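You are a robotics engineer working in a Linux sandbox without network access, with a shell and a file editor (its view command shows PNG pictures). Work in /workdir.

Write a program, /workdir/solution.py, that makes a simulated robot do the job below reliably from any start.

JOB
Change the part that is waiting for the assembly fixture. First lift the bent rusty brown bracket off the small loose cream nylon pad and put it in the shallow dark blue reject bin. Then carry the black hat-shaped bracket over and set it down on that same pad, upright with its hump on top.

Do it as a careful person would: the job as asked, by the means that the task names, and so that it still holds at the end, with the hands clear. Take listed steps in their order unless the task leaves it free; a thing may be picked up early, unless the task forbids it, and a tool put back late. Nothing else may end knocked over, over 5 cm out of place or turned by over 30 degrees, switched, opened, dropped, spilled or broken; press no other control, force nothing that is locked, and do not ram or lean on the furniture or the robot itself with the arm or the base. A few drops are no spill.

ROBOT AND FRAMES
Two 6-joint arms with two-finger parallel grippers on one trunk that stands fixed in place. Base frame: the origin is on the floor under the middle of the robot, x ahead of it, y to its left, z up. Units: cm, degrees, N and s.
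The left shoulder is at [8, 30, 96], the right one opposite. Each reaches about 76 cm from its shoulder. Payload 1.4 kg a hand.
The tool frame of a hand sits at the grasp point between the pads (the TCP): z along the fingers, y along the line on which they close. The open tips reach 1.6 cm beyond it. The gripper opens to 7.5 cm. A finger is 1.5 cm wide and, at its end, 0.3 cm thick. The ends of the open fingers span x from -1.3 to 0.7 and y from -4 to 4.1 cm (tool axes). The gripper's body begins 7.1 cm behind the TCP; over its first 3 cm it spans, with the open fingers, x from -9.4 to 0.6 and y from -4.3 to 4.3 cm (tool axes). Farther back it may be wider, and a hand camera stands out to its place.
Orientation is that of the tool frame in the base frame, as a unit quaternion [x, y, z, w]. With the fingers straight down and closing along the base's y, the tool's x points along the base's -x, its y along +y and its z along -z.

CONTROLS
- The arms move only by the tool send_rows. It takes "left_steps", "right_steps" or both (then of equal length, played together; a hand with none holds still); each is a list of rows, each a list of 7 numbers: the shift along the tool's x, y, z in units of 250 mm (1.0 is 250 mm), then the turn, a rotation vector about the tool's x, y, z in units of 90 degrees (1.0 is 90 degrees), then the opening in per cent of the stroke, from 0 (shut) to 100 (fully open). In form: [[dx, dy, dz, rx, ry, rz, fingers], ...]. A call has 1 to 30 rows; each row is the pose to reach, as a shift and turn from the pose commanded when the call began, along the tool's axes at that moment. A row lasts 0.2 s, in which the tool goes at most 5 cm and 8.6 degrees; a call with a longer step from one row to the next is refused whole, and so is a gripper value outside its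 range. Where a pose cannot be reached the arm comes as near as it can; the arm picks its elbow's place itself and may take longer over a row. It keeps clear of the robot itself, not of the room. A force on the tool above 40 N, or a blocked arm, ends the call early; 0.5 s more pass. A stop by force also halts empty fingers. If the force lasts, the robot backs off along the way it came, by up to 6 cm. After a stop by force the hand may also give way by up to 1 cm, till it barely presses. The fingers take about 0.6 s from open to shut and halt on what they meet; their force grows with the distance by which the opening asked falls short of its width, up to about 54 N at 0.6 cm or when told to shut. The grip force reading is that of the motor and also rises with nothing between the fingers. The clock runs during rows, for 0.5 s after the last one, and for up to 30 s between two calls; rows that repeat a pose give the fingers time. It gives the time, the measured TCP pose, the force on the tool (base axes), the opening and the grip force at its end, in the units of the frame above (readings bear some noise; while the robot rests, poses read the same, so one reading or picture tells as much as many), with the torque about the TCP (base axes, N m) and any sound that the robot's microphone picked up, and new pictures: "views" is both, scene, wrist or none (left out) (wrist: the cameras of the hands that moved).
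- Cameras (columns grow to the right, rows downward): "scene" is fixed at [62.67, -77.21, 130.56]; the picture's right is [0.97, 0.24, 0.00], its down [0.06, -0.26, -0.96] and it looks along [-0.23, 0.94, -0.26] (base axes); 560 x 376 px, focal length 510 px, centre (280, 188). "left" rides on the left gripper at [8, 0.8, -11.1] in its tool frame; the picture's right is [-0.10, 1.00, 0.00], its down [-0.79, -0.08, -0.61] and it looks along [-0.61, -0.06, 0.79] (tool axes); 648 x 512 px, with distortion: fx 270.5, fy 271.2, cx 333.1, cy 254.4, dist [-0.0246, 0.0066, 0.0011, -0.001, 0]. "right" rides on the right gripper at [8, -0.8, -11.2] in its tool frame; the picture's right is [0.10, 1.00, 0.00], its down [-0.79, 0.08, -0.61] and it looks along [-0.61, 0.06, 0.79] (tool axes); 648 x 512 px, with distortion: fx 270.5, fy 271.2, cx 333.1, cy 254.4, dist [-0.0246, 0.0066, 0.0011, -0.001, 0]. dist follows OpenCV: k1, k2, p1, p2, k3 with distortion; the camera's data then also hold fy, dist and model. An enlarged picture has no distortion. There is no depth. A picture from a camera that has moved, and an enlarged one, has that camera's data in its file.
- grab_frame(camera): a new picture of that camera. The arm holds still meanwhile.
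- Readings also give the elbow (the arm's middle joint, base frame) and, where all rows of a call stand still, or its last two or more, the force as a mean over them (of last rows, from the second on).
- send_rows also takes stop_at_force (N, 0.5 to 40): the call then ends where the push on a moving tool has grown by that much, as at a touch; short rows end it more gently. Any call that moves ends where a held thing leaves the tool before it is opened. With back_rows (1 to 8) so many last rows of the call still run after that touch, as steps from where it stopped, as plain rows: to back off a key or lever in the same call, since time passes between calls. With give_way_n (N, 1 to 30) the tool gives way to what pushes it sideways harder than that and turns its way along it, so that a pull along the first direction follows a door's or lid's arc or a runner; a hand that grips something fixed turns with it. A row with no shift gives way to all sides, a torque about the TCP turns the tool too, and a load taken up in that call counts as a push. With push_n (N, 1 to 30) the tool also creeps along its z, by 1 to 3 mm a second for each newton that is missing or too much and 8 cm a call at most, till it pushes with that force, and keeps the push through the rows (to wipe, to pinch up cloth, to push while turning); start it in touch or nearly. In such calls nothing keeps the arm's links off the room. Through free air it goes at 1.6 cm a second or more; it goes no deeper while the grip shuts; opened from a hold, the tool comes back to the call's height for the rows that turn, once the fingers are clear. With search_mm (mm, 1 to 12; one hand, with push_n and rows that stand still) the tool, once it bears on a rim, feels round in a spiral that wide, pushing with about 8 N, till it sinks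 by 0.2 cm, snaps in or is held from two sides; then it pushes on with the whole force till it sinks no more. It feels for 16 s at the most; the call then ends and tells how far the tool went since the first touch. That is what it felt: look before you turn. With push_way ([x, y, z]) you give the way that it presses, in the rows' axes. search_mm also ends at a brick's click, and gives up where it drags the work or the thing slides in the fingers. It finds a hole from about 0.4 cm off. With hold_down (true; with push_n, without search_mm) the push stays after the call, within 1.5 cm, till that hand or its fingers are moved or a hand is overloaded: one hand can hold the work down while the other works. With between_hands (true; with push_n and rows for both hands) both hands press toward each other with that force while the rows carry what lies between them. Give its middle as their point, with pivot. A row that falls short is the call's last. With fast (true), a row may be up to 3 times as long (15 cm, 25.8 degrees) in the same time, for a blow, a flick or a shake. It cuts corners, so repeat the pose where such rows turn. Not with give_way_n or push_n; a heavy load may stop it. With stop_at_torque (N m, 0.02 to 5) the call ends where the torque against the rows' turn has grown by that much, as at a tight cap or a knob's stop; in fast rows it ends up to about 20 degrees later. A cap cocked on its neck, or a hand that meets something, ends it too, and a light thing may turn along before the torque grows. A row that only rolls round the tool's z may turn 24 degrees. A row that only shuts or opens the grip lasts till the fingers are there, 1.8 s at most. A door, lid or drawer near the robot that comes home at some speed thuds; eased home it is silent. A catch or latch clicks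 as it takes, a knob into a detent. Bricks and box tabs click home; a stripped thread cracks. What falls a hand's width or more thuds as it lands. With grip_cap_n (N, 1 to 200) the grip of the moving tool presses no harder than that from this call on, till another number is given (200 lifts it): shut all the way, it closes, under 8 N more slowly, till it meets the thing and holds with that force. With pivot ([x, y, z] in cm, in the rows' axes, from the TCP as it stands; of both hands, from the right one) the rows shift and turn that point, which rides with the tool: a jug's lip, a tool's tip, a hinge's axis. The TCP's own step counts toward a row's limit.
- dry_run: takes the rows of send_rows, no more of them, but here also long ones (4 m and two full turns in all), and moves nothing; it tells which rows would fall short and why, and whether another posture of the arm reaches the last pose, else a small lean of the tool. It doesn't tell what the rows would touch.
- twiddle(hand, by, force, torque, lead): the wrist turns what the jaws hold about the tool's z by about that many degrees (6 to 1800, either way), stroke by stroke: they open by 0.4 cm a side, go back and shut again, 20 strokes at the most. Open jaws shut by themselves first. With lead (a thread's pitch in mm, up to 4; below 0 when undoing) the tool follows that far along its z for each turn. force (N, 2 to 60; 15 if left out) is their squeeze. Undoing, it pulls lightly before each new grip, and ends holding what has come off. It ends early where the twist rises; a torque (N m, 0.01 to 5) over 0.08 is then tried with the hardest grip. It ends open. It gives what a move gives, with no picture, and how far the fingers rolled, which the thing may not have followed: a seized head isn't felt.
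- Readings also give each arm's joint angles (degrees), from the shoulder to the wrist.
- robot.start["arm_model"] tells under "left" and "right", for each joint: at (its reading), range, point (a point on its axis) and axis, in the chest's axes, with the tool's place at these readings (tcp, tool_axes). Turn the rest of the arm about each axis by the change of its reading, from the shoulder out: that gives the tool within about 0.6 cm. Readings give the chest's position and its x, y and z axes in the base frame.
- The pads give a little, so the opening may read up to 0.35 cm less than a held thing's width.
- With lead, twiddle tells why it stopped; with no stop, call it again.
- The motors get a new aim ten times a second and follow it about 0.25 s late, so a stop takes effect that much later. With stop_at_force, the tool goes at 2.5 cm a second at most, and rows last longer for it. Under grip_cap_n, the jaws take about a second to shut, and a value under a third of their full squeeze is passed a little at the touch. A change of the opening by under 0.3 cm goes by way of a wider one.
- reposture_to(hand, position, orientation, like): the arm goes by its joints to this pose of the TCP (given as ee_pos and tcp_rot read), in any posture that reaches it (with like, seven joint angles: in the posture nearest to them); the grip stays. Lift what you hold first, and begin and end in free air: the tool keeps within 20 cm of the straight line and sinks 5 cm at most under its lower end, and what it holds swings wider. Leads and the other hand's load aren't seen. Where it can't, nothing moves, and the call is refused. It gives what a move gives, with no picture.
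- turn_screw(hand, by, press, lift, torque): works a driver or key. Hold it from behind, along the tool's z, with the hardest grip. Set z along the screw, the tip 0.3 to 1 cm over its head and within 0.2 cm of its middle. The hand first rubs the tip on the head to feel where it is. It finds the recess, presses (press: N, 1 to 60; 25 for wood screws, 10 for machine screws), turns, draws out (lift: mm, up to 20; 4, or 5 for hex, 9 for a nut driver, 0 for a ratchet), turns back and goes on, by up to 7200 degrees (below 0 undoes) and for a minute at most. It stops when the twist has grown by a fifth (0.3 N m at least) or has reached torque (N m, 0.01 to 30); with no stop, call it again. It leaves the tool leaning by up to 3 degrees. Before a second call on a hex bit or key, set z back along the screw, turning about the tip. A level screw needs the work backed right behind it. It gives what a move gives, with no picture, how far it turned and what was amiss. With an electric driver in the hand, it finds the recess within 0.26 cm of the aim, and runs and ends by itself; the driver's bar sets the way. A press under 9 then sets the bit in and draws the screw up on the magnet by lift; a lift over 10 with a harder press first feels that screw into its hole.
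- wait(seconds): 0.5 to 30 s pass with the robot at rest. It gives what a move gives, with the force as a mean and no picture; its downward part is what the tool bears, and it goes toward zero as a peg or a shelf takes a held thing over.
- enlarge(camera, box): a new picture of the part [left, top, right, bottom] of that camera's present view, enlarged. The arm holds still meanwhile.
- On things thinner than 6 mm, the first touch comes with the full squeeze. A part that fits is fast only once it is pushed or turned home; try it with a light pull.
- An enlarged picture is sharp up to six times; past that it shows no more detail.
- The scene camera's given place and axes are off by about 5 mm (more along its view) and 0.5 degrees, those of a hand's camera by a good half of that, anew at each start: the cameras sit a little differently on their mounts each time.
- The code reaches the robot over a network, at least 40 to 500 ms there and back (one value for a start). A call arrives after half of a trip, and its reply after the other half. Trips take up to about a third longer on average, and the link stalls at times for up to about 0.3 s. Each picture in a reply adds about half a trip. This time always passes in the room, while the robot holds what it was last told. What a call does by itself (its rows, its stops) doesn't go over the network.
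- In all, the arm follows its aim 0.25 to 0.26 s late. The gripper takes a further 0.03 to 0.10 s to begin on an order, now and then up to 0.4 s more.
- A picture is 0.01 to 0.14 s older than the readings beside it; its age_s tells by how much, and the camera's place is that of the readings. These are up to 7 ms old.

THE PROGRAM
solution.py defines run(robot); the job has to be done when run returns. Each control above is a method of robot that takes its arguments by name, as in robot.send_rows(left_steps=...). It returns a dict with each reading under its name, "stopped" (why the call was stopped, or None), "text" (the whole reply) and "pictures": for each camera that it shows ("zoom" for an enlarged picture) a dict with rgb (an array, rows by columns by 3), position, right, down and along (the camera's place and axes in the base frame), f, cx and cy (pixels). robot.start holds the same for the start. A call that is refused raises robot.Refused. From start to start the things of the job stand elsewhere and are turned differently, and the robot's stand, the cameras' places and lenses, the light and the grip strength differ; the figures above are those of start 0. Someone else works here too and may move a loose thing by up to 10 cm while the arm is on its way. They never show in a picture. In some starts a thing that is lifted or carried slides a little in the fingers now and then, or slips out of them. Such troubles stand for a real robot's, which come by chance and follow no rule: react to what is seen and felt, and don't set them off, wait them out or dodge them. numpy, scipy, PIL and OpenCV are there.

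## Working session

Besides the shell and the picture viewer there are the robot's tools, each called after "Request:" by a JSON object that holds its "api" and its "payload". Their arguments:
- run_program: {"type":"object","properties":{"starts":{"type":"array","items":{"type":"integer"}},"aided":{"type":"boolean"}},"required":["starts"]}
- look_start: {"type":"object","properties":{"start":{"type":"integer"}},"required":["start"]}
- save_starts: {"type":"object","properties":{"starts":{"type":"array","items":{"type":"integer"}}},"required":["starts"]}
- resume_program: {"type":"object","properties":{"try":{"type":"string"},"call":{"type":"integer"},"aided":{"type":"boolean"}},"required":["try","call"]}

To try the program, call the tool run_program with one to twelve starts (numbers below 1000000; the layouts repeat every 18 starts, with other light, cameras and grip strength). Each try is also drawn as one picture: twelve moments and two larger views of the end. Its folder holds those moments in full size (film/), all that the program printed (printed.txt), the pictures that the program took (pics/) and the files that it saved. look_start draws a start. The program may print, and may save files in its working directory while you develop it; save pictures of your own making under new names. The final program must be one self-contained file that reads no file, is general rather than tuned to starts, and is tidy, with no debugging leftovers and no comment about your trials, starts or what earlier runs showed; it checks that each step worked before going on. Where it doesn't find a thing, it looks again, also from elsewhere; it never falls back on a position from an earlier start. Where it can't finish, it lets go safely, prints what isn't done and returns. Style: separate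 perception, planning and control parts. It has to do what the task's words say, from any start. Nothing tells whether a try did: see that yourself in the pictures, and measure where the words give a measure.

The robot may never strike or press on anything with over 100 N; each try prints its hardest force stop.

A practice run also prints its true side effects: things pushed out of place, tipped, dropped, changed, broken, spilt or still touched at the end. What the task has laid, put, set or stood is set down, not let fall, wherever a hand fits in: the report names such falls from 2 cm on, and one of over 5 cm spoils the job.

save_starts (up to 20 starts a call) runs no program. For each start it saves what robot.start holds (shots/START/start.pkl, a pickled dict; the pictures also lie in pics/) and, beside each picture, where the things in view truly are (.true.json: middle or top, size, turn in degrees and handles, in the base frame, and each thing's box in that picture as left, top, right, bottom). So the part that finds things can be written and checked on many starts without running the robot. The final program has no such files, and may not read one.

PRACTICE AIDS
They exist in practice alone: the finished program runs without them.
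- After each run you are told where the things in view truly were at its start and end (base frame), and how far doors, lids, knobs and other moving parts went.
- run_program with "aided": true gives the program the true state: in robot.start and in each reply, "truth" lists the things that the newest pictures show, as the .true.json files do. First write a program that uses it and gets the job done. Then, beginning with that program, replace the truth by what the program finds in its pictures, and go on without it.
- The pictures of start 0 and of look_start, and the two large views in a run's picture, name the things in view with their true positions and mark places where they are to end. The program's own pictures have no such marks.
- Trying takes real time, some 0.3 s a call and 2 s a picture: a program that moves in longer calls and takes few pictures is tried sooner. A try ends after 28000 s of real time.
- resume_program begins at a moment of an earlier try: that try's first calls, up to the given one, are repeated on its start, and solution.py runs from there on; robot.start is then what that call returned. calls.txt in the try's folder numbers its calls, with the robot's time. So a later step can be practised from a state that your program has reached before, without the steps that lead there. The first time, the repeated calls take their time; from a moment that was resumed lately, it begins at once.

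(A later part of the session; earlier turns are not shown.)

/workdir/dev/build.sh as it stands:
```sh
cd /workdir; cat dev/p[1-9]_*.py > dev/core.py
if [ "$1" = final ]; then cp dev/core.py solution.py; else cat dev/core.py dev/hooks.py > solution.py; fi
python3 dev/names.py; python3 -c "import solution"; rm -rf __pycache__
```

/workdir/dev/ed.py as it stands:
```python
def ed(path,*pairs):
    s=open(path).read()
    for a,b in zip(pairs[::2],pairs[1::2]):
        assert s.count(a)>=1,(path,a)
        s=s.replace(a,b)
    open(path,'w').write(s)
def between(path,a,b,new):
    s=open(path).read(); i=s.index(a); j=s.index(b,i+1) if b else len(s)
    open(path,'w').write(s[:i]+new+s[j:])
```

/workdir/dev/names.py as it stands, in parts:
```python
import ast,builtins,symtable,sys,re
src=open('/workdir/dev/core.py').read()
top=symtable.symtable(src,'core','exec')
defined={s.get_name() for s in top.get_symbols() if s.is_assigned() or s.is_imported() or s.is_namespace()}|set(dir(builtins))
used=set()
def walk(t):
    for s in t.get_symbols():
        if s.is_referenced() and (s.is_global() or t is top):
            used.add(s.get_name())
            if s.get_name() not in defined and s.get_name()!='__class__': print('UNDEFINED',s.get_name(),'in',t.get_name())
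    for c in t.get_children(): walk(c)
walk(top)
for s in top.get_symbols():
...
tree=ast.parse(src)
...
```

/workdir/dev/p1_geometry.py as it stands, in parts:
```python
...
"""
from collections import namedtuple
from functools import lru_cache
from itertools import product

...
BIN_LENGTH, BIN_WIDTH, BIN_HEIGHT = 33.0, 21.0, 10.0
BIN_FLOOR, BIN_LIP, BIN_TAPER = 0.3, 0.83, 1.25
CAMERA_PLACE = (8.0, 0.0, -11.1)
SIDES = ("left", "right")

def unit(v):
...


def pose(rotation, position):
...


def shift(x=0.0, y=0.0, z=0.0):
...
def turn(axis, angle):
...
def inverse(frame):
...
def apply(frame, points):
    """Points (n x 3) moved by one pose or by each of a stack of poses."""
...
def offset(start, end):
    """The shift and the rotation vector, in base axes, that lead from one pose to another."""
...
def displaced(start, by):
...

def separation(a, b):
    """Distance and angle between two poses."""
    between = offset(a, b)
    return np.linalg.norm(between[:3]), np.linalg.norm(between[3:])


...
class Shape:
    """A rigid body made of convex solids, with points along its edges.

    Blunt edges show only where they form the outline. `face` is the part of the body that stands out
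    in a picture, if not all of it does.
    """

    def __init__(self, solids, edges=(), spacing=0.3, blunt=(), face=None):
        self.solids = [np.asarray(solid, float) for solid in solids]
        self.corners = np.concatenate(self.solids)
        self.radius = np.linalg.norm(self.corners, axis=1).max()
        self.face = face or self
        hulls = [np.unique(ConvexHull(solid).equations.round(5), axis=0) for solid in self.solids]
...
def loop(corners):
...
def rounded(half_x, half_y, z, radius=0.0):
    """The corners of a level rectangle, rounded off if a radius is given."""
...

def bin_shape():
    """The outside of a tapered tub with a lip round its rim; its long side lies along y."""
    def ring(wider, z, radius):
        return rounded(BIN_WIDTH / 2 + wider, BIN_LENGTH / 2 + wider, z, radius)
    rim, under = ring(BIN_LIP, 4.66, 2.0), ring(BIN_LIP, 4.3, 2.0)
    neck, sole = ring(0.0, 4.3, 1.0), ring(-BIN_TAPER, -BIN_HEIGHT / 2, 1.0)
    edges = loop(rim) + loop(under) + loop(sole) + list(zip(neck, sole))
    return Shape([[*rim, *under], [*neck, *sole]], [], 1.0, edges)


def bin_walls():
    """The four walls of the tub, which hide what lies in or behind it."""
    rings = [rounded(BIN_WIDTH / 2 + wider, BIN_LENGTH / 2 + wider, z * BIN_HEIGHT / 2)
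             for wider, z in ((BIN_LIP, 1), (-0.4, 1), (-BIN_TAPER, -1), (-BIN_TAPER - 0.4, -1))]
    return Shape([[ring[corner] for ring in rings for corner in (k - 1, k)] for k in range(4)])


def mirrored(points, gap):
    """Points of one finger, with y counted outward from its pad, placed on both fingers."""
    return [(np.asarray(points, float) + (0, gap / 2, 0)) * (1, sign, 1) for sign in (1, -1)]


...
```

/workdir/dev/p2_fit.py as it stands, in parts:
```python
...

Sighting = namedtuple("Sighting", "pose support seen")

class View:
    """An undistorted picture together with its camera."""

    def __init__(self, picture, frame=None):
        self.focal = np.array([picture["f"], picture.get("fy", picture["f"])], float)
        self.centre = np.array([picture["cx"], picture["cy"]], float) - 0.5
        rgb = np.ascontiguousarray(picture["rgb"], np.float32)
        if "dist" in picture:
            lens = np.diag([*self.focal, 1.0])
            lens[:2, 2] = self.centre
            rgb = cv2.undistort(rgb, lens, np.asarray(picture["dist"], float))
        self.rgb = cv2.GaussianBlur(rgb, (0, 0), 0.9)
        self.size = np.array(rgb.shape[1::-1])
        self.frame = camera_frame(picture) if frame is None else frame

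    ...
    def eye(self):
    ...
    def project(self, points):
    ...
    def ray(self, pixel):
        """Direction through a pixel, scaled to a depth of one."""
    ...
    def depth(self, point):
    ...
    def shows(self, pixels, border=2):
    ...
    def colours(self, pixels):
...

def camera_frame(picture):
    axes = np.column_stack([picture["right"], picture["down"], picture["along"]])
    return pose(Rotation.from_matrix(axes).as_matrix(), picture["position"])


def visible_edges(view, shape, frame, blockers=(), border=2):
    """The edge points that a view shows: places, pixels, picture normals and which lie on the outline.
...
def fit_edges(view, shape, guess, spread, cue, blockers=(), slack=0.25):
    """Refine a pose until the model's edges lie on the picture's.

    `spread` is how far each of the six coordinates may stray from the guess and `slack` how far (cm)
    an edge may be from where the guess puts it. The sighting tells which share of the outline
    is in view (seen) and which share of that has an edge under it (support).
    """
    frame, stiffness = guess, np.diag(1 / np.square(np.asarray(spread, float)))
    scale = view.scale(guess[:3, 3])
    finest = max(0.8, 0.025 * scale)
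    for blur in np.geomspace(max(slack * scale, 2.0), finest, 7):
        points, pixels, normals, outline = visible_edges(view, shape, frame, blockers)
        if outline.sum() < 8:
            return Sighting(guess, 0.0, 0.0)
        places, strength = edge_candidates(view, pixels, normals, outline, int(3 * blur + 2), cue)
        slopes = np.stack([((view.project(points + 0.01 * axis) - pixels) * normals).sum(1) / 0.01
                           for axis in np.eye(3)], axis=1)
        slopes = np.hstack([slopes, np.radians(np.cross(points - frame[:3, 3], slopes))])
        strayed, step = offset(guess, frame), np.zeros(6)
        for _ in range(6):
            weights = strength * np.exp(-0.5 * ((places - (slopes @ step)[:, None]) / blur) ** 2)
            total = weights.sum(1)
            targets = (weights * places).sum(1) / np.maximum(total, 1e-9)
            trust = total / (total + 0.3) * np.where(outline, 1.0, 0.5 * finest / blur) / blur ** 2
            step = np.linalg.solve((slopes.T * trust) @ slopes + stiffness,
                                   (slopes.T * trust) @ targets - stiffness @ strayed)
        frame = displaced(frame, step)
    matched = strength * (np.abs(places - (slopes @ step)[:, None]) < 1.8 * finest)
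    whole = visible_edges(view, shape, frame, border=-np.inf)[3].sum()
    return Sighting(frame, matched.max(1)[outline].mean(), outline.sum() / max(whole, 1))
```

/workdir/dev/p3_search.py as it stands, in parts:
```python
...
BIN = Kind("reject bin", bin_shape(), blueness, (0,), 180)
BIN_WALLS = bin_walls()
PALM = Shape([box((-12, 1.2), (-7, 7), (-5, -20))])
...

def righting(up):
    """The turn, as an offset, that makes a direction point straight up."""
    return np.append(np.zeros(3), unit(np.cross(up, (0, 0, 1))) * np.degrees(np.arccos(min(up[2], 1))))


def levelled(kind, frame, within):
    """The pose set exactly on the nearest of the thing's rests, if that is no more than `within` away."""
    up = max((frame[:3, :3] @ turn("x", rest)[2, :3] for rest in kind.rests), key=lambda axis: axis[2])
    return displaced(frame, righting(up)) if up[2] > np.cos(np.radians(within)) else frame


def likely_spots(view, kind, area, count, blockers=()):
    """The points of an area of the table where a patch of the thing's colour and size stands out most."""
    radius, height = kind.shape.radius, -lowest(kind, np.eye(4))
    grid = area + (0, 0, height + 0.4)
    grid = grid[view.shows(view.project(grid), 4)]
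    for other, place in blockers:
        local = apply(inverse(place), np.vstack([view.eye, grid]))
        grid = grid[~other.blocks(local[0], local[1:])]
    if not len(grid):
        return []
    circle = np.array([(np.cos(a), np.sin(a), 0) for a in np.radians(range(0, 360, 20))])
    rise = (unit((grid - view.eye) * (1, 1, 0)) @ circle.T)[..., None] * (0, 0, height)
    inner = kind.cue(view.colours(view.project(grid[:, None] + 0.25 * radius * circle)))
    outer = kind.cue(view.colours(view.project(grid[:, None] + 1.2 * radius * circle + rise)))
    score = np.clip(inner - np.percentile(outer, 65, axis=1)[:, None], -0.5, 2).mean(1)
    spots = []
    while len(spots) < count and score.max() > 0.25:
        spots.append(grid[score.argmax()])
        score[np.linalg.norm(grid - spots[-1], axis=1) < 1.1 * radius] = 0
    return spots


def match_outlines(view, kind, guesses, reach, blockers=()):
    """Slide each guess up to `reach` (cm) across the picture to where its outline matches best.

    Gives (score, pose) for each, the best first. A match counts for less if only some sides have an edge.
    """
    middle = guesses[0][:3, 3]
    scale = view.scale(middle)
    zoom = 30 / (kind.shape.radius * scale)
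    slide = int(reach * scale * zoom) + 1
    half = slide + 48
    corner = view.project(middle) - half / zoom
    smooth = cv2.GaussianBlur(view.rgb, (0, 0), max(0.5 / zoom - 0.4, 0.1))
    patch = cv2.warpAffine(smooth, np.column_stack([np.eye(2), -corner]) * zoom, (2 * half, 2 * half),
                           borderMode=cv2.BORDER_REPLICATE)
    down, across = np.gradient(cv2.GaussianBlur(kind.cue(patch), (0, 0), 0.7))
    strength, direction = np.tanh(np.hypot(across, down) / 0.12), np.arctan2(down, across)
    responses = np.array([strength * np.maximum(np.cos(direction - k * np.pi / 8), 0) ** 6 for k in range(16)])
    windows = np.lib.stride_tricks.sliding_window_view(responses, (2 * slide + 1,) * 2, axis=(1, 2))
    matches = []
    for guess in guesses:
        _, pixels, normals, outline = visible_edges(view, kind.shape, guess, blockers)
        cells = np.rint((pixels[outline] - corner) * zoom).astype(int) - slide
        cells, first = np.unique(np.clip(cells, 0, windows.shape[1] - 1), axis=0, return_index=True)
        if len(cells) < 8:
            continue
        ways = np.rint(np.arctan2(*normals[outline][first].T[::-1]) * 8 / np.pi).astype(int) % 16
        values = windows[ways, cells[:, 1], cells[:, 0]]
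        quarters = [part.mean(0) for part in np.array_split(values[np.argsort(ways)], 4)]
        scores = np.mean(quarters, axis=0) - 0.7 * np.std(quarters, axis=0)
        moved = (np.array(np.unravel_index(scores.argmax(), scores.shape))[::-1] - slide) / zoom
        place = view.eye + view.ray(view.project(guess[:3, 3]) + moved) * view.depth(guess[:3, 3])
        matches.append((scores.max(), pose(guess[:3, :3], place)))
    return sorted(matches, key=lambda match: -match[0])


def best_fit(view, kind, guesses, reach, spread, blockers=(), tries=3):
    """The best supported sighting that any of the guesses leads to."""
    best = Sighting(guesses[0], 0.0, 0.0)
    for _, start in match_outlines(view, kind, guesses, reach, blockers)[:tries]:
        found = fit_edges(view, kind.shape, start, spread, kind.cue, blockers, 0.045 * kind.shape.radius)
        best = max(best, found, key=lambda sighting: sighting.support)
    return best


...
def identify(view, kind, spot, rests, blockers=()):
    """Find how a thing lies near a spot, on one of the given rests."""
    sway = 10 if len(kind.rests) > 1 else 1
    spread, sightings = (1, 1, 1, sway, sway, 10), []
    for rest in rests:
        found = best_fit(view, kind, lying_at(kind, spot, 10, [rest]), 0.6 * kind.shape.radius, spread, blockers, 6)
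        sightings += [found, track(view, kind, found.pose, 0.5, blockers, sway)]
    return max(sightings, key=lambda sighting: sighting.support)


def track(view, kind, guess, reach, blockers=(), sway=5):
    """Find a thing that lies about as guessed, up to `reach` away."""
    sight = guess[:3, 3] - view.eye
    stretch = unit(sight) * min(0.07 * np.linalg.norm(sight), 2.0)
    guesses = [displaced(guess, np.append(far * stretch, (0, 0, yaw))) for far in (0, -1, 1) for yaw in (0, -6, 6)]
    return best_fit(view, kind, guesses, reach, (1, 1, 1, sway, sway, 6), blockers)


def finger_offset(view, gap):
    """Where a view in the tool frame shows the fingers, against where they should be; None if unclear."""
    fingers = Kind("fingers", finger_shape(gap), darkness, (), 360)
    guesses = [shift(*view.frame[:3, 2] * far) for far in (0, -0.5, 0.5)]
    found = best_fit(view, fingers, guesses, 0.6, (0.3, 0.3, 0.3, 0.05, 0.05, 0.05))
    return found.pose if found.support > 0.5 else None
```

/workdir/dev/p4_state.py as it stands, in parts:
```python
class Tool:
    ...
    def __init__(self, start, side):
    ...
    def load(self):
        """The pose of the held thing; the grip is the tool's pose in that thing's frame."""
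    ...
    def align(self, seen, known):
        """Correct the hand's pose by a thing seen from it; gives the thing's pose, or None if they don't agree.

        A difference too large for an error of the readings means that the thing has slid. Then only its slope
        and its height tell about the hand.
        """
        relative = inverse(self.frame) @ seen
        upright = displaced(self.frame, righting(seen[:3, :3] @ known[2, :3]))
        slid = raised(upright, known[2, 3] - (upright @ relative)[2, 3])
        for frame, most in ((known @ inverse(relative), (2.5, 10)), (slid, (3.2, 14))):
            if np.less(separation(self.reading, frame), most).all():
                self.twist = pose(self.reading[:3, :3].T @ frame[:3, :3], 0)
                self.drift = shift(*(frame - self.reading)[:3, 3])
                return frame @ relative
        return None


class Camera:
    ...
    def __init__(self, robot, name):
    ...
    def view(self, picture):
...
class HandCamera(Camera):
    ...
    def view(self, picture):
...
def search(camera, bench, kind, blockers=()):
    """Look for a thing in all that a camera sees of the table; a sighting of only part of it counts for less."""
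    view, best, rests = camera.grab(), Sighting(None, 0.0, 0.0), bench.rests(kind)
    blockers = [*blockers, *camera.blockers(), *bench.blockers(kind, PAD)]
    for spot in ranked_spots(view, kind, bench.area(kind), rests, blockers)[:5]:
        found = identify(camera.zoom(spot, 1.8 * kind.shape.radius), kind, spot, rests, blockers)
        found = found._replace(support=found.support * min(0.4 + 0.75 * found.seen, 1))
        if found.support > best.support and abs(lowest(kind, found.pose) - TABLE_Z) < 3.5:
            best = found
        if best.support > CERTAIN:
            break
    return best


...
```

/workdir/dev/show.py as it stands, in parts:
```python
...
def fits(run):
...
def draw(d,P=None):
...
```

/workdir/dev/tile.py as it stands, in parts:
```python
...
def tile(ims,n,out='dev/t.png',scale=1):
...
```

View /workdir/dev/t.png

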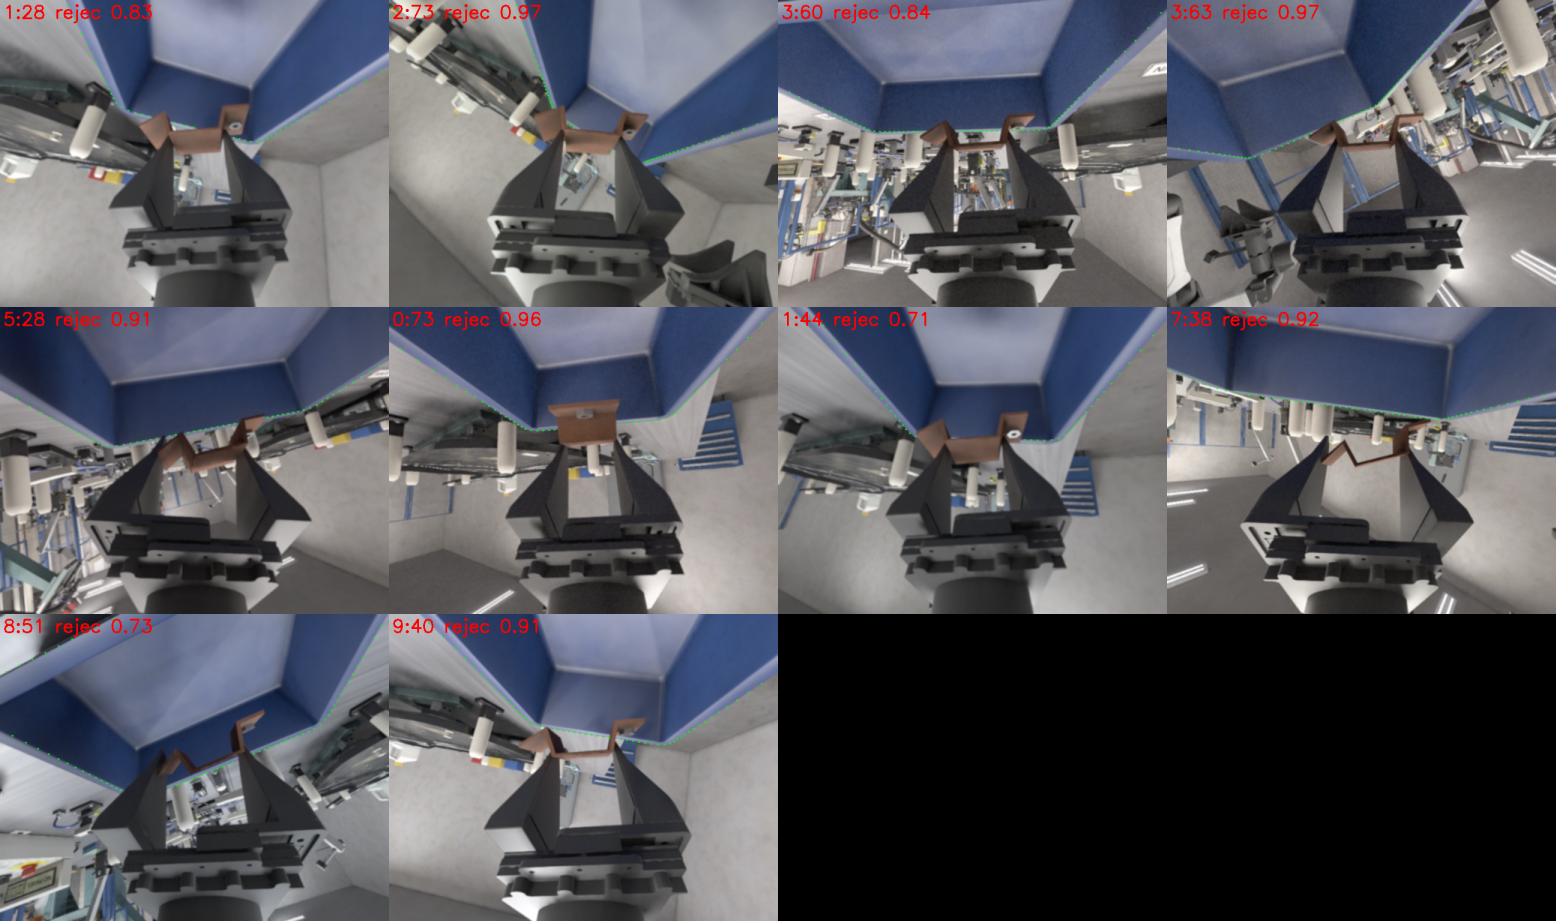

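```bash
cd /workdir; python3 - <<'E'
import sys; sys.path.insert(0,'dev')
from ed import *
ed('dev/p1_geometry.py','from collections import namedtuple\n','from collections import namedtuple\nfrom copy import copy\n',
'''def separation(a, b):''','''def swung(frame, start, end, about):
    """The pose turned about a point by the least turn that takes one direction to another."""
    spin = Rotation.from_quat([*np.cross(unit(start), unit(end)), 1 + unit(start) @ unit(end)]).as_matrix()
    return pose(spin, about - spin @ about) @ frame


def separation(a, b):''',
'SIDES = ("left", "right")','UP = np.array([0.0, 0.0, 1.0])\nSIDES = ("left", "right")',
'''`face` is the part of the body that stands out
    in a picture, if not all of it does.''','''`face` is the solid whose outline stands out
    in a picture, if that is not the body itself.''')
between('dev/p1_geometry.py','def bin_shape','def mirrored','''def bin_walls(outer):
    """The four walls of the tub, as thick as `outer` makes them at the rim."""
    rings = [rounded(BIN_WIDTH / 2 + wider, BIN_LENGTH / 2 + wider, z * BIN_HEIGHT / 2)
             for wider, z in ((outer, 1), (-0.4, 1), (-BIN_TAPER - 0.3, -1), (-BIN_TAPER - 0.4, -1))]
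    return [[ring[corner] for ring in rings for corner in (k - 1, k)] for k in range(4)]


def bin_shape(IN=-1.65, Z=-4.6):
    """A tapered tub with a lip round its rim; its long side lies along y."""
    def ring(wider, z, radius):
        return rounded(BIN_WIDTH / 2 + wider, BIN_LENGTH / 2 + wider, z, radius)
    rim, under = ring(BIN_LIP, 4.66, 2.0), ring(BIN_LIP, 4.3, 2.0)
    neck, sole = ring(0.0, 4.3, 1.0), ring(-BIN_TAPER, -BIN_HEIGHT / 2, 1.0)
    floor = ring(IN, Z, 0.0)
    outside = loop(rim) + loop(under) + loop(sole) + list(zip(neck, sole))
    return Shape(bin_walls(-0.3), loop(floor), 1.0, outside, Shape([[*rim, *under], [*neck, *sole]]))


''')
ed('dev/p1_geometry.py','''    rings = [rounded(BIN_WIDTH / 2 + wider, BIN_LENGTH / 2 + wider, z * BIN_HEIGHT / 2)
             for wider, z in ((outer, 1), (-0.4, 1), (-BIN_TAPER - 0.3, -1), (-BIN_TAPER - 0.4, -1))]''',
'''    foot = -BIN_HEIGHT / 2
    rings = [rounded(BIN_WIDTH / 2 + wider, BIN_LENGTH / 2 + wider, z)
             for wider, z in ((outer, top), (-0.4, top), (-BIN_TAPER - 0.3, foot), (-BIN_TAPER - 0.4, foot))]''',
'def bin_walls(outer):\n    """The four walls of the tub, as thick as `outer` makes them at the rim."""','def bin_walls(outer, top):\n    """The four walls of the tub, up to a height above its middle, where they stand out by `outer`."""',
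'bin_walls(-0.3)','bin_walls(-0.3, 4.3)')
ed('dev/p2_fit.py','''def camera_frame(picture):''','''    def within(self, frame):
        """The same view, with its camera given in another frame."""
        other = copy(self)
        other.frame = inverse(frame) @ self.frame
        return other

    def facing(self, point, scale, half):
        """A small square view from the same eye straight at a point, with `scale` pixels per cm there."""
        sight = point - self.eye
        frame, focal = swung(self.frame, self.frame[:3, 2], sight, self.eye), scale * np.linalg.norm(sight)
        rays = np.dstack(np.meshgrid(np.arange(-half, half + 1), np.arange(-half, half + 1), focal))
        soft = copy(self)
        soft.rgb = cv2.GaussianBlur(self.rgb, (0, 0), np.clip(0.4 * self.focal[0] / focal - 0.4, 0.1, 5))
        picture = {"rgb": soft.colours(self.project(apply(frame, rays))), "f": focal, "cx": half + 0.5, "cy": half + 0.5}
        return View(picture, frame, 0.7)


def camera_frame(picture):''','''                         borderMode=cv2.BORDER_REPLICATE)


    def within''','''                         borderMode=cv2.BORDER_REPLICATE)

    def within''','def __init__(self, picture, frame=None):','def __init__(self, picture, frame=None, blur=0.9):','(0, 0), 0.9)','(0, 0), blur)',
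'"pose support seen")','"pose support seen detail", defaults=(0.0, 0.0, 0.0))',
'return Sighting(guess, 0.0, 0.0)','return Sighting(guess)',
'''    is in view (seen) and which share of that has an edge under it (support).''','''    is in view (seen), which share of that has an edge under it (support), and the same of all edges (detail).''',
'''    matched = strength * (np.abs(places - (slopes @ step)[:, None]) < 1.8 * finest)''','''    matched = (strength * (np.abs(places - (slopes @ step)[:, None]) < 1.8 * finest)).max(1)''',
'matched.max(1)[outline].mean(), outline.sum() / max(whole, 1))','matched[outline].mean(), outline.sum() / max(whole, 1), matched.mean())')
between('dev/p3_search.py','def righting','def likely_spots','''def levelled(kind, frame, within):
    """The pose set exactly on the nearest of the thing's rests, if that is no more than `within` away."""
    up = max((frame[:3, :3] @ turn("x", rest)[2, :3] for rest in kind.rests), key=lambda axis: axis[2])
    return swung(frame, up, UP, frame[:3, 3]) if up[2] > np.cos(np.radians(within)) else frame


''')
between('dev/p3_search.py','def match_outlines','def best_fit','''def match_outlines(view, kind, guesses, reach, blockers=()):
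    """Swing each guess up to `reach` (cm) about the eye, and nearer or farther, to where its outline matches best.

    Gives (score, pose) for each, the best first. A match counts for less if only some sides have an edge.
    """
    middle, scale = guesses[0][:3, 3], 30 / kind.shape.radius
    slide = int(reach * scale) + 1
    patch = view.facing(middle, scale, slide + 50)
    down, across = np.gradient(kind.cue(patch.rgb))
    strength, direction = np.tanh(np.hypot(across, down) / 0.12), np.arctan2(down, across)
    responses = np.array([strength * np.maximum(np.cos(direction - k * np.pi / 8), 0) ** 6 for k in range(16)])
    windows = np.lib.stride_tricks.sliding_window_view(responses, (2 * slide + 1,) * 2, axis=(1, 2))
    stretches = np.exp(np.arange(-2, 3) * min(0.4 * reach / patch.depth(middle), 0.07))

    def scores(pixels, ways):
        cells = np.clip(np.rint(pixels).astype(int) - slide, 0, windows.shape[1] - 1)
        quarters = [part.mean(0) for part in np.array_split(windows[ways, cells[:, 1], cells[:, 0]], 4)]
        return np.mean(quarters, axis=0) - 0.7 * np.std(quarters, axis=0)

    matches = []
    for guess in guesses:
        points, pixels, normals, outline = visible_edges(patch, kind.shape, guess, blockers)
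        ways = np.rint(np.arctan2(normals[:, 1], normals[:, 0]) * 8 / np.pi).astype(int) % 16
        used = sorted(np.flatnonzero(outline & view.shows(view.project(points))), key=ways.__getitem__)
        if len(used) < 8:
            continue
        table = np.array([scores(patch.centre + (pixels[used] - patch.centre) / stretch, ways[used])
                          for stretch in stretches])
        size, row, column = np.unravel_index(table.argmax(), table.shape)
        farther = shift(*(middle - view.eye) * (stretches[size] - 1)) @ guess
        toward = patch.ray(patch.centre + (column - slide, row - slide))
        matches.append((table.max(), swung(farther, middle - view.eye, toward, view.eye)))
    return sorted(matches, key=lambda match: -match[0])


''')
between('dev/p3_search.py','def track(','def finger_offset','''def track(view, kind, guess, reach, blockers=(), sway=5):
    """Find a thing that lies about as guessed, up to `reach` away."""
    lean = min(np.degrees(0.7 * reach / view.depth(guess[:3, 3])), 10)
    turns = [(0, 0, 0), (0, 0, -6), (0, 0, 6), (lean, 0, 0), (-lean, 0, 0), (0, lean, 0), (0, -lean, 0)]
    guesses = [displaced(guess, np.array((0, 0, 0, *angles))) for angles in turns]
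    return best_fit(view, kind, guesses, reach, (1, 1, 1, sway, sway, 6), blockers)


''')
ed('dev/p3_search.py','BIN_WALLS = bin_walls()','BIN_WALLS = Shape(bin_walls(BIN_LIP, BIN_HEIGHT / 2))',
'''    best = Sighting(guesses[0], 0.0, 0.0)
    for _, start in match_outlines(view, kind, guesses, reach, blockers)[:tries]:
        found = fit_edges(view, kind.shape, start, spread, kind.cue, blockers, 0.045 * kind.shape.radius)
        best = max(best, found, key=lambda sighting: sighting.support)
    return best
''','''    starts = [start for _, start in match_outlines(view, kind, guesses, reach, blockers)[:tries]]
    return best_of(fit_edges(view, kind.shape, start, spread, kind.cue, blockers, 0.045 * kind.shape.radius)
                   for start in [guesses[0], *starts])
''','def best_fit(','''def best_of(sightings):
    return max(sightings, key=lambda sighting: sighting.support + sighting.detail + min(sighting.seen, 0.5))


def best_fit(''','return max(sightings, key=lambda sighting: sighting.support)','return best_of(sightings)')
between('dev/p3_search.py','    guesses = [shift(*view.frame[:3, 2] * far)',None,'''    matches = match_outlines(view, fingers, [np.eye(4)], 0.6)
    starts = [shift(*start[:3, 3] + view.frame[:3, 2] * far) for _, start in matches for far in (0, -0.3, 0.3)]
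    found = best_of(fit_edges(view, fingers.shape, start, (0.3, 0.3, 0.3, 0.05, 0.05, 0.05), darkness, slack=0.4)
                    for start in [np.eye(4), *starts])
    return found.pose if found.support > 0.5 else None
''')
ed('dev/p4_state.py','upright = displaced(self.frame, righting(seen[:3, :3] @ known[2, :3]))','upright = swung(self.frame, seen[:3, :3] @ known[2, :3], UP, self.frame[:3, 3])','Sighting(None, 0.0, 0.0)','Sighting(None)')
E
sh dev/build.sh
cat > dev/t9.py <<'E'
from show import *
np.set_printoptions(suppress=True,linewidth=200)
ims=[]; D=[]
for run in sorted(glob.glob('runs/0[01][039]_*')):
    if not os.path.exists(run+'/fits.pkl'): continue
    for d in fits(run):
        if d['kind'] is BIN and d['name']=='track' and d['frame'][2,3]<125 and np.linalg.norm(d['frame'][:3,3]-d['pose'][:3,3])<35: D.append((d,*load(d)))
for d,v,bl in D:
    f=track(v,BIN,d['guess'],3.5,bl); tcp=v.eye+v.frame[:3,2]*13.7
    e=lambda P:(apply(d['guess']@inverse(P),[tcp])[0]-tcp).round(1)
    print(d['run'][5:],d['n'],e(d['pose']),e(f.pose),offset(d['guess'],f.pose)[3:].round(),f'{f.support:.2f} {f.detail:.2f} {f.seen:.2f}'); ims.append(draw(d,f.pose)[:300])
tile(ims[:9],3,scale=.8)
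E
python3 dev/t9.py
```

```text
unused method View within
long 291 121 picture = {"rgb": soft.colours(self.project(apply(
009_start6 31 [-0.2  0.1 -0.1] [-0.4  0.6  0.9] [ 0. -1.  1.] 0.91 0.75 0.47
010_start1 28 [ 0.   0.  -0.1] [-1.1 -1.2  0.5] [0. 3. 1.] 0.91 0.61 0.40
010_start2 73 [-1.1  0.6 -0.1] [-0.9  3.6 -0.9] [ 3.  3. -3.] 0.87 0.55 0.37
010_start3 60 [-1.7  1.4  0.7] [-0.6 -0.1  1.2] [-0. -1. -1.] 0.83 0.72 0.43
010_start3 63 [0.5 1.7 0.1] [ 1.1 -0.2 -0.2] [ 1.  3. -1.] 0.96 0.86 0.42
010_start5 28 [ 2.1  0.9 -0.5] [0.3 0.4 0.1] [ 2. -1.  1.] 0.76 0.72 0.43
013_start0 73 [ 0.6  1.4 -0.4] [ 0.9  1.7 -0.4] [ 1. -0.  3.] 0.90 0.81 0.40
013_start1 44 [1.1 0.4 0.1] [-0.4 -0.6 -0.2] [1. 2. 0.] 0.91 0.68 0.37
013_start7 38 [-1.4 -1.3 -0.1] [ 0.3 -0.5 -0.1] [ 2. -1. -2.] 0.85 0.77 0.40
013_start8 51 [ 0.1 -0.7 -0.1] [-0.   0.1  0.5] [-0.  0.  0.] 0.73 0.64 0.52
013_start9 40 [-0.2 -0.2  0. ] [-0.5 -1.8  1. ] [-0.  1. -1.] 0.89 0.87 0.51
```

View /workdir/dev/t.png

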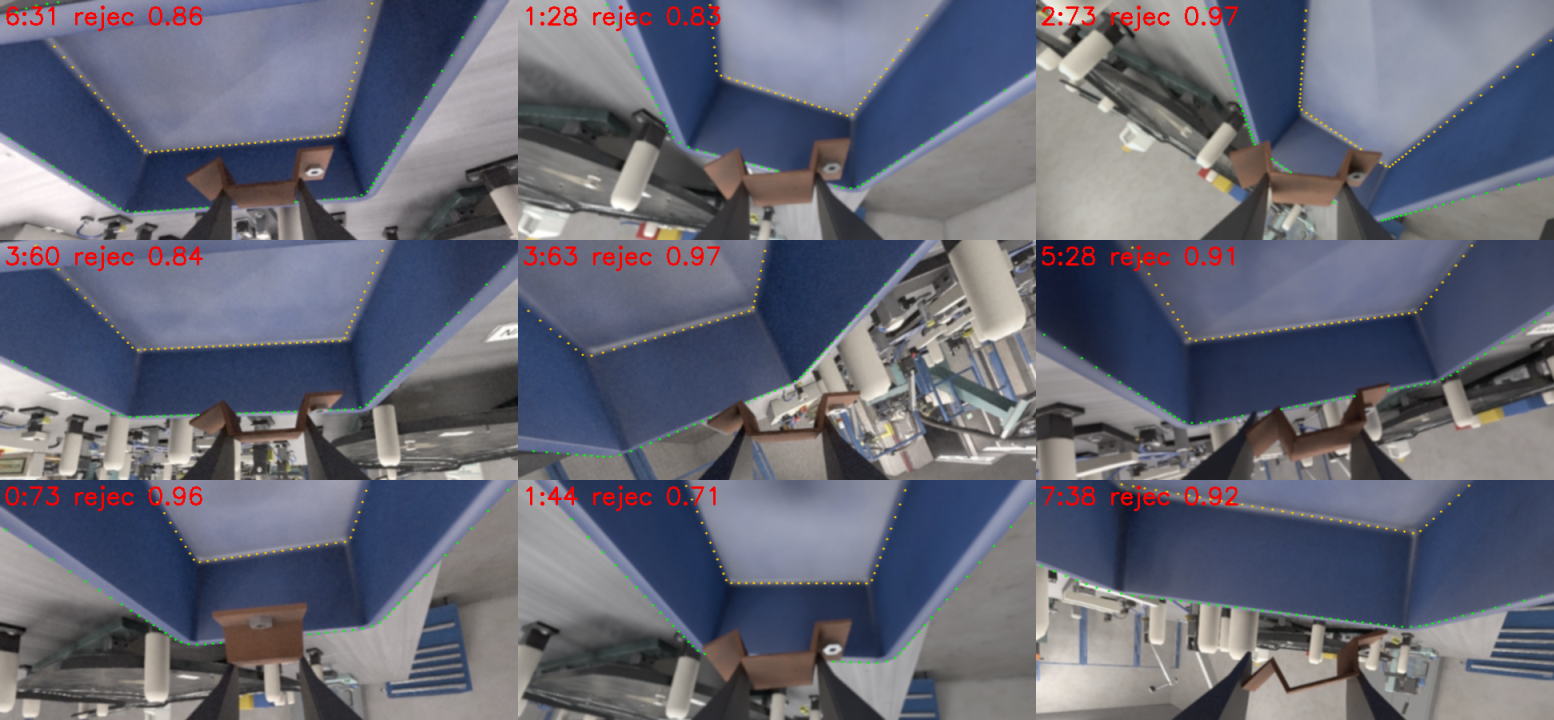

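```bash
cd /workdir; python3 - <<'E'
import sys; sys.path.insert(0,'dev')
from ed import *
ed('dev/p1_geometry.py','IN=-1.65, Z=-4.6','IN=-1.65, Z=-4.6, M=0, MZ=4.8','    floor = ring(IN, Z, 0.0)','    mouth, floor = ring(M, MZ, 1.0), ring(IN, Z, 0.0)','loop(floor), 1.0','loop(mouth) + loop(floor), 1.0')
E
sh dev/build.sh >/dev/null
sed -n 1,7p dev/t9.py > dev/t10.py; cat >> dev/t10.py <<'E'
base=[d['pose'] for d,v,bl in D]
def ev(p,say=False):
    sh=bin_shape(*p); out=[]
    for i,(d,v,bl) in enumerate(D):
        f=max((fit_edges(v,sh,s,(1,1,1,5,5,6),blueness,bl,.8) for s in (base[i],d['guess'])),key=lambda f:f.detail); tcp=v.eye+v.frame[:3,2]*13.7
        e=(apply(d['guess']@inverse(f.pose),[tcp])[0]-tcp); fw=unit(v.frame[:3,2]*(1,1,0)); out.append((f.detail,f.support,e@fw,e[2],np.linalg.norm(e)))
        if say: print(d['run'][5:],e.round(1),round(f.detail,2))
    return np.mean(out,0).round(2)
for IN,Z in ((-1.65,-4.6),(-1.4,-4.6),(-1.4,-4.3),(-1.15,-4.6),(-1.65,-4.3),(-1.9,-4.3)):
    for M,MZ in ((0,4.8),(-.25,4.7)): print(IN,Z,M,MZ,ev((IN,Z,M,MZ)))
E
OMP_NUM_THREADS=1 python3 dev/t10.py
```

```text
-1.65 -4.6 0 4.8 [ 0.6   0.82 -0.08 -0.14  1.06]
-1.65 -4.6 -0.25 4.7 [ 0.69  0.81  0.1  -0.22  1.07]
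-1.4 -4.6 0 4.8 [ 0.64  0.87 -0.03 -0.1   1.07]
-1.4 -4.6 -0.25 4.7 [ 0.71  0.83 -0.06 -0.14  0.94]
-1.4 -4.3 0 4.8 [ 0.64  0.87 -0.03 -0.1   1.07]
-1.4 -4.3 -0.25 4.7 [ 0.73  0.85 -0.05 -0.19  0.95]
-1.15 -4.6 0 4.8 [ 0.65  0.86 -0.04 -0.08  1.01]
-1.15 -4.6 -0.25 4.7 [ 0.7   0.83 -0.08 -0.15  0.97]
-1.65 -4.3 0 4.8 [ 0.57  0.81  0.54 -0.21  1.25]
-1.65 -4.3 -0.25 4.7 [ 0.62  0.83  0.3  -0.23  1.12]
-1.9 -4.3 0 4.8 [ 0.61  0.85  0.05 -0.06  0.87]
-1.9 -4.3 -0.25 4.7 [ 0.66  0.84  0.35 -0.21  1.12]
```

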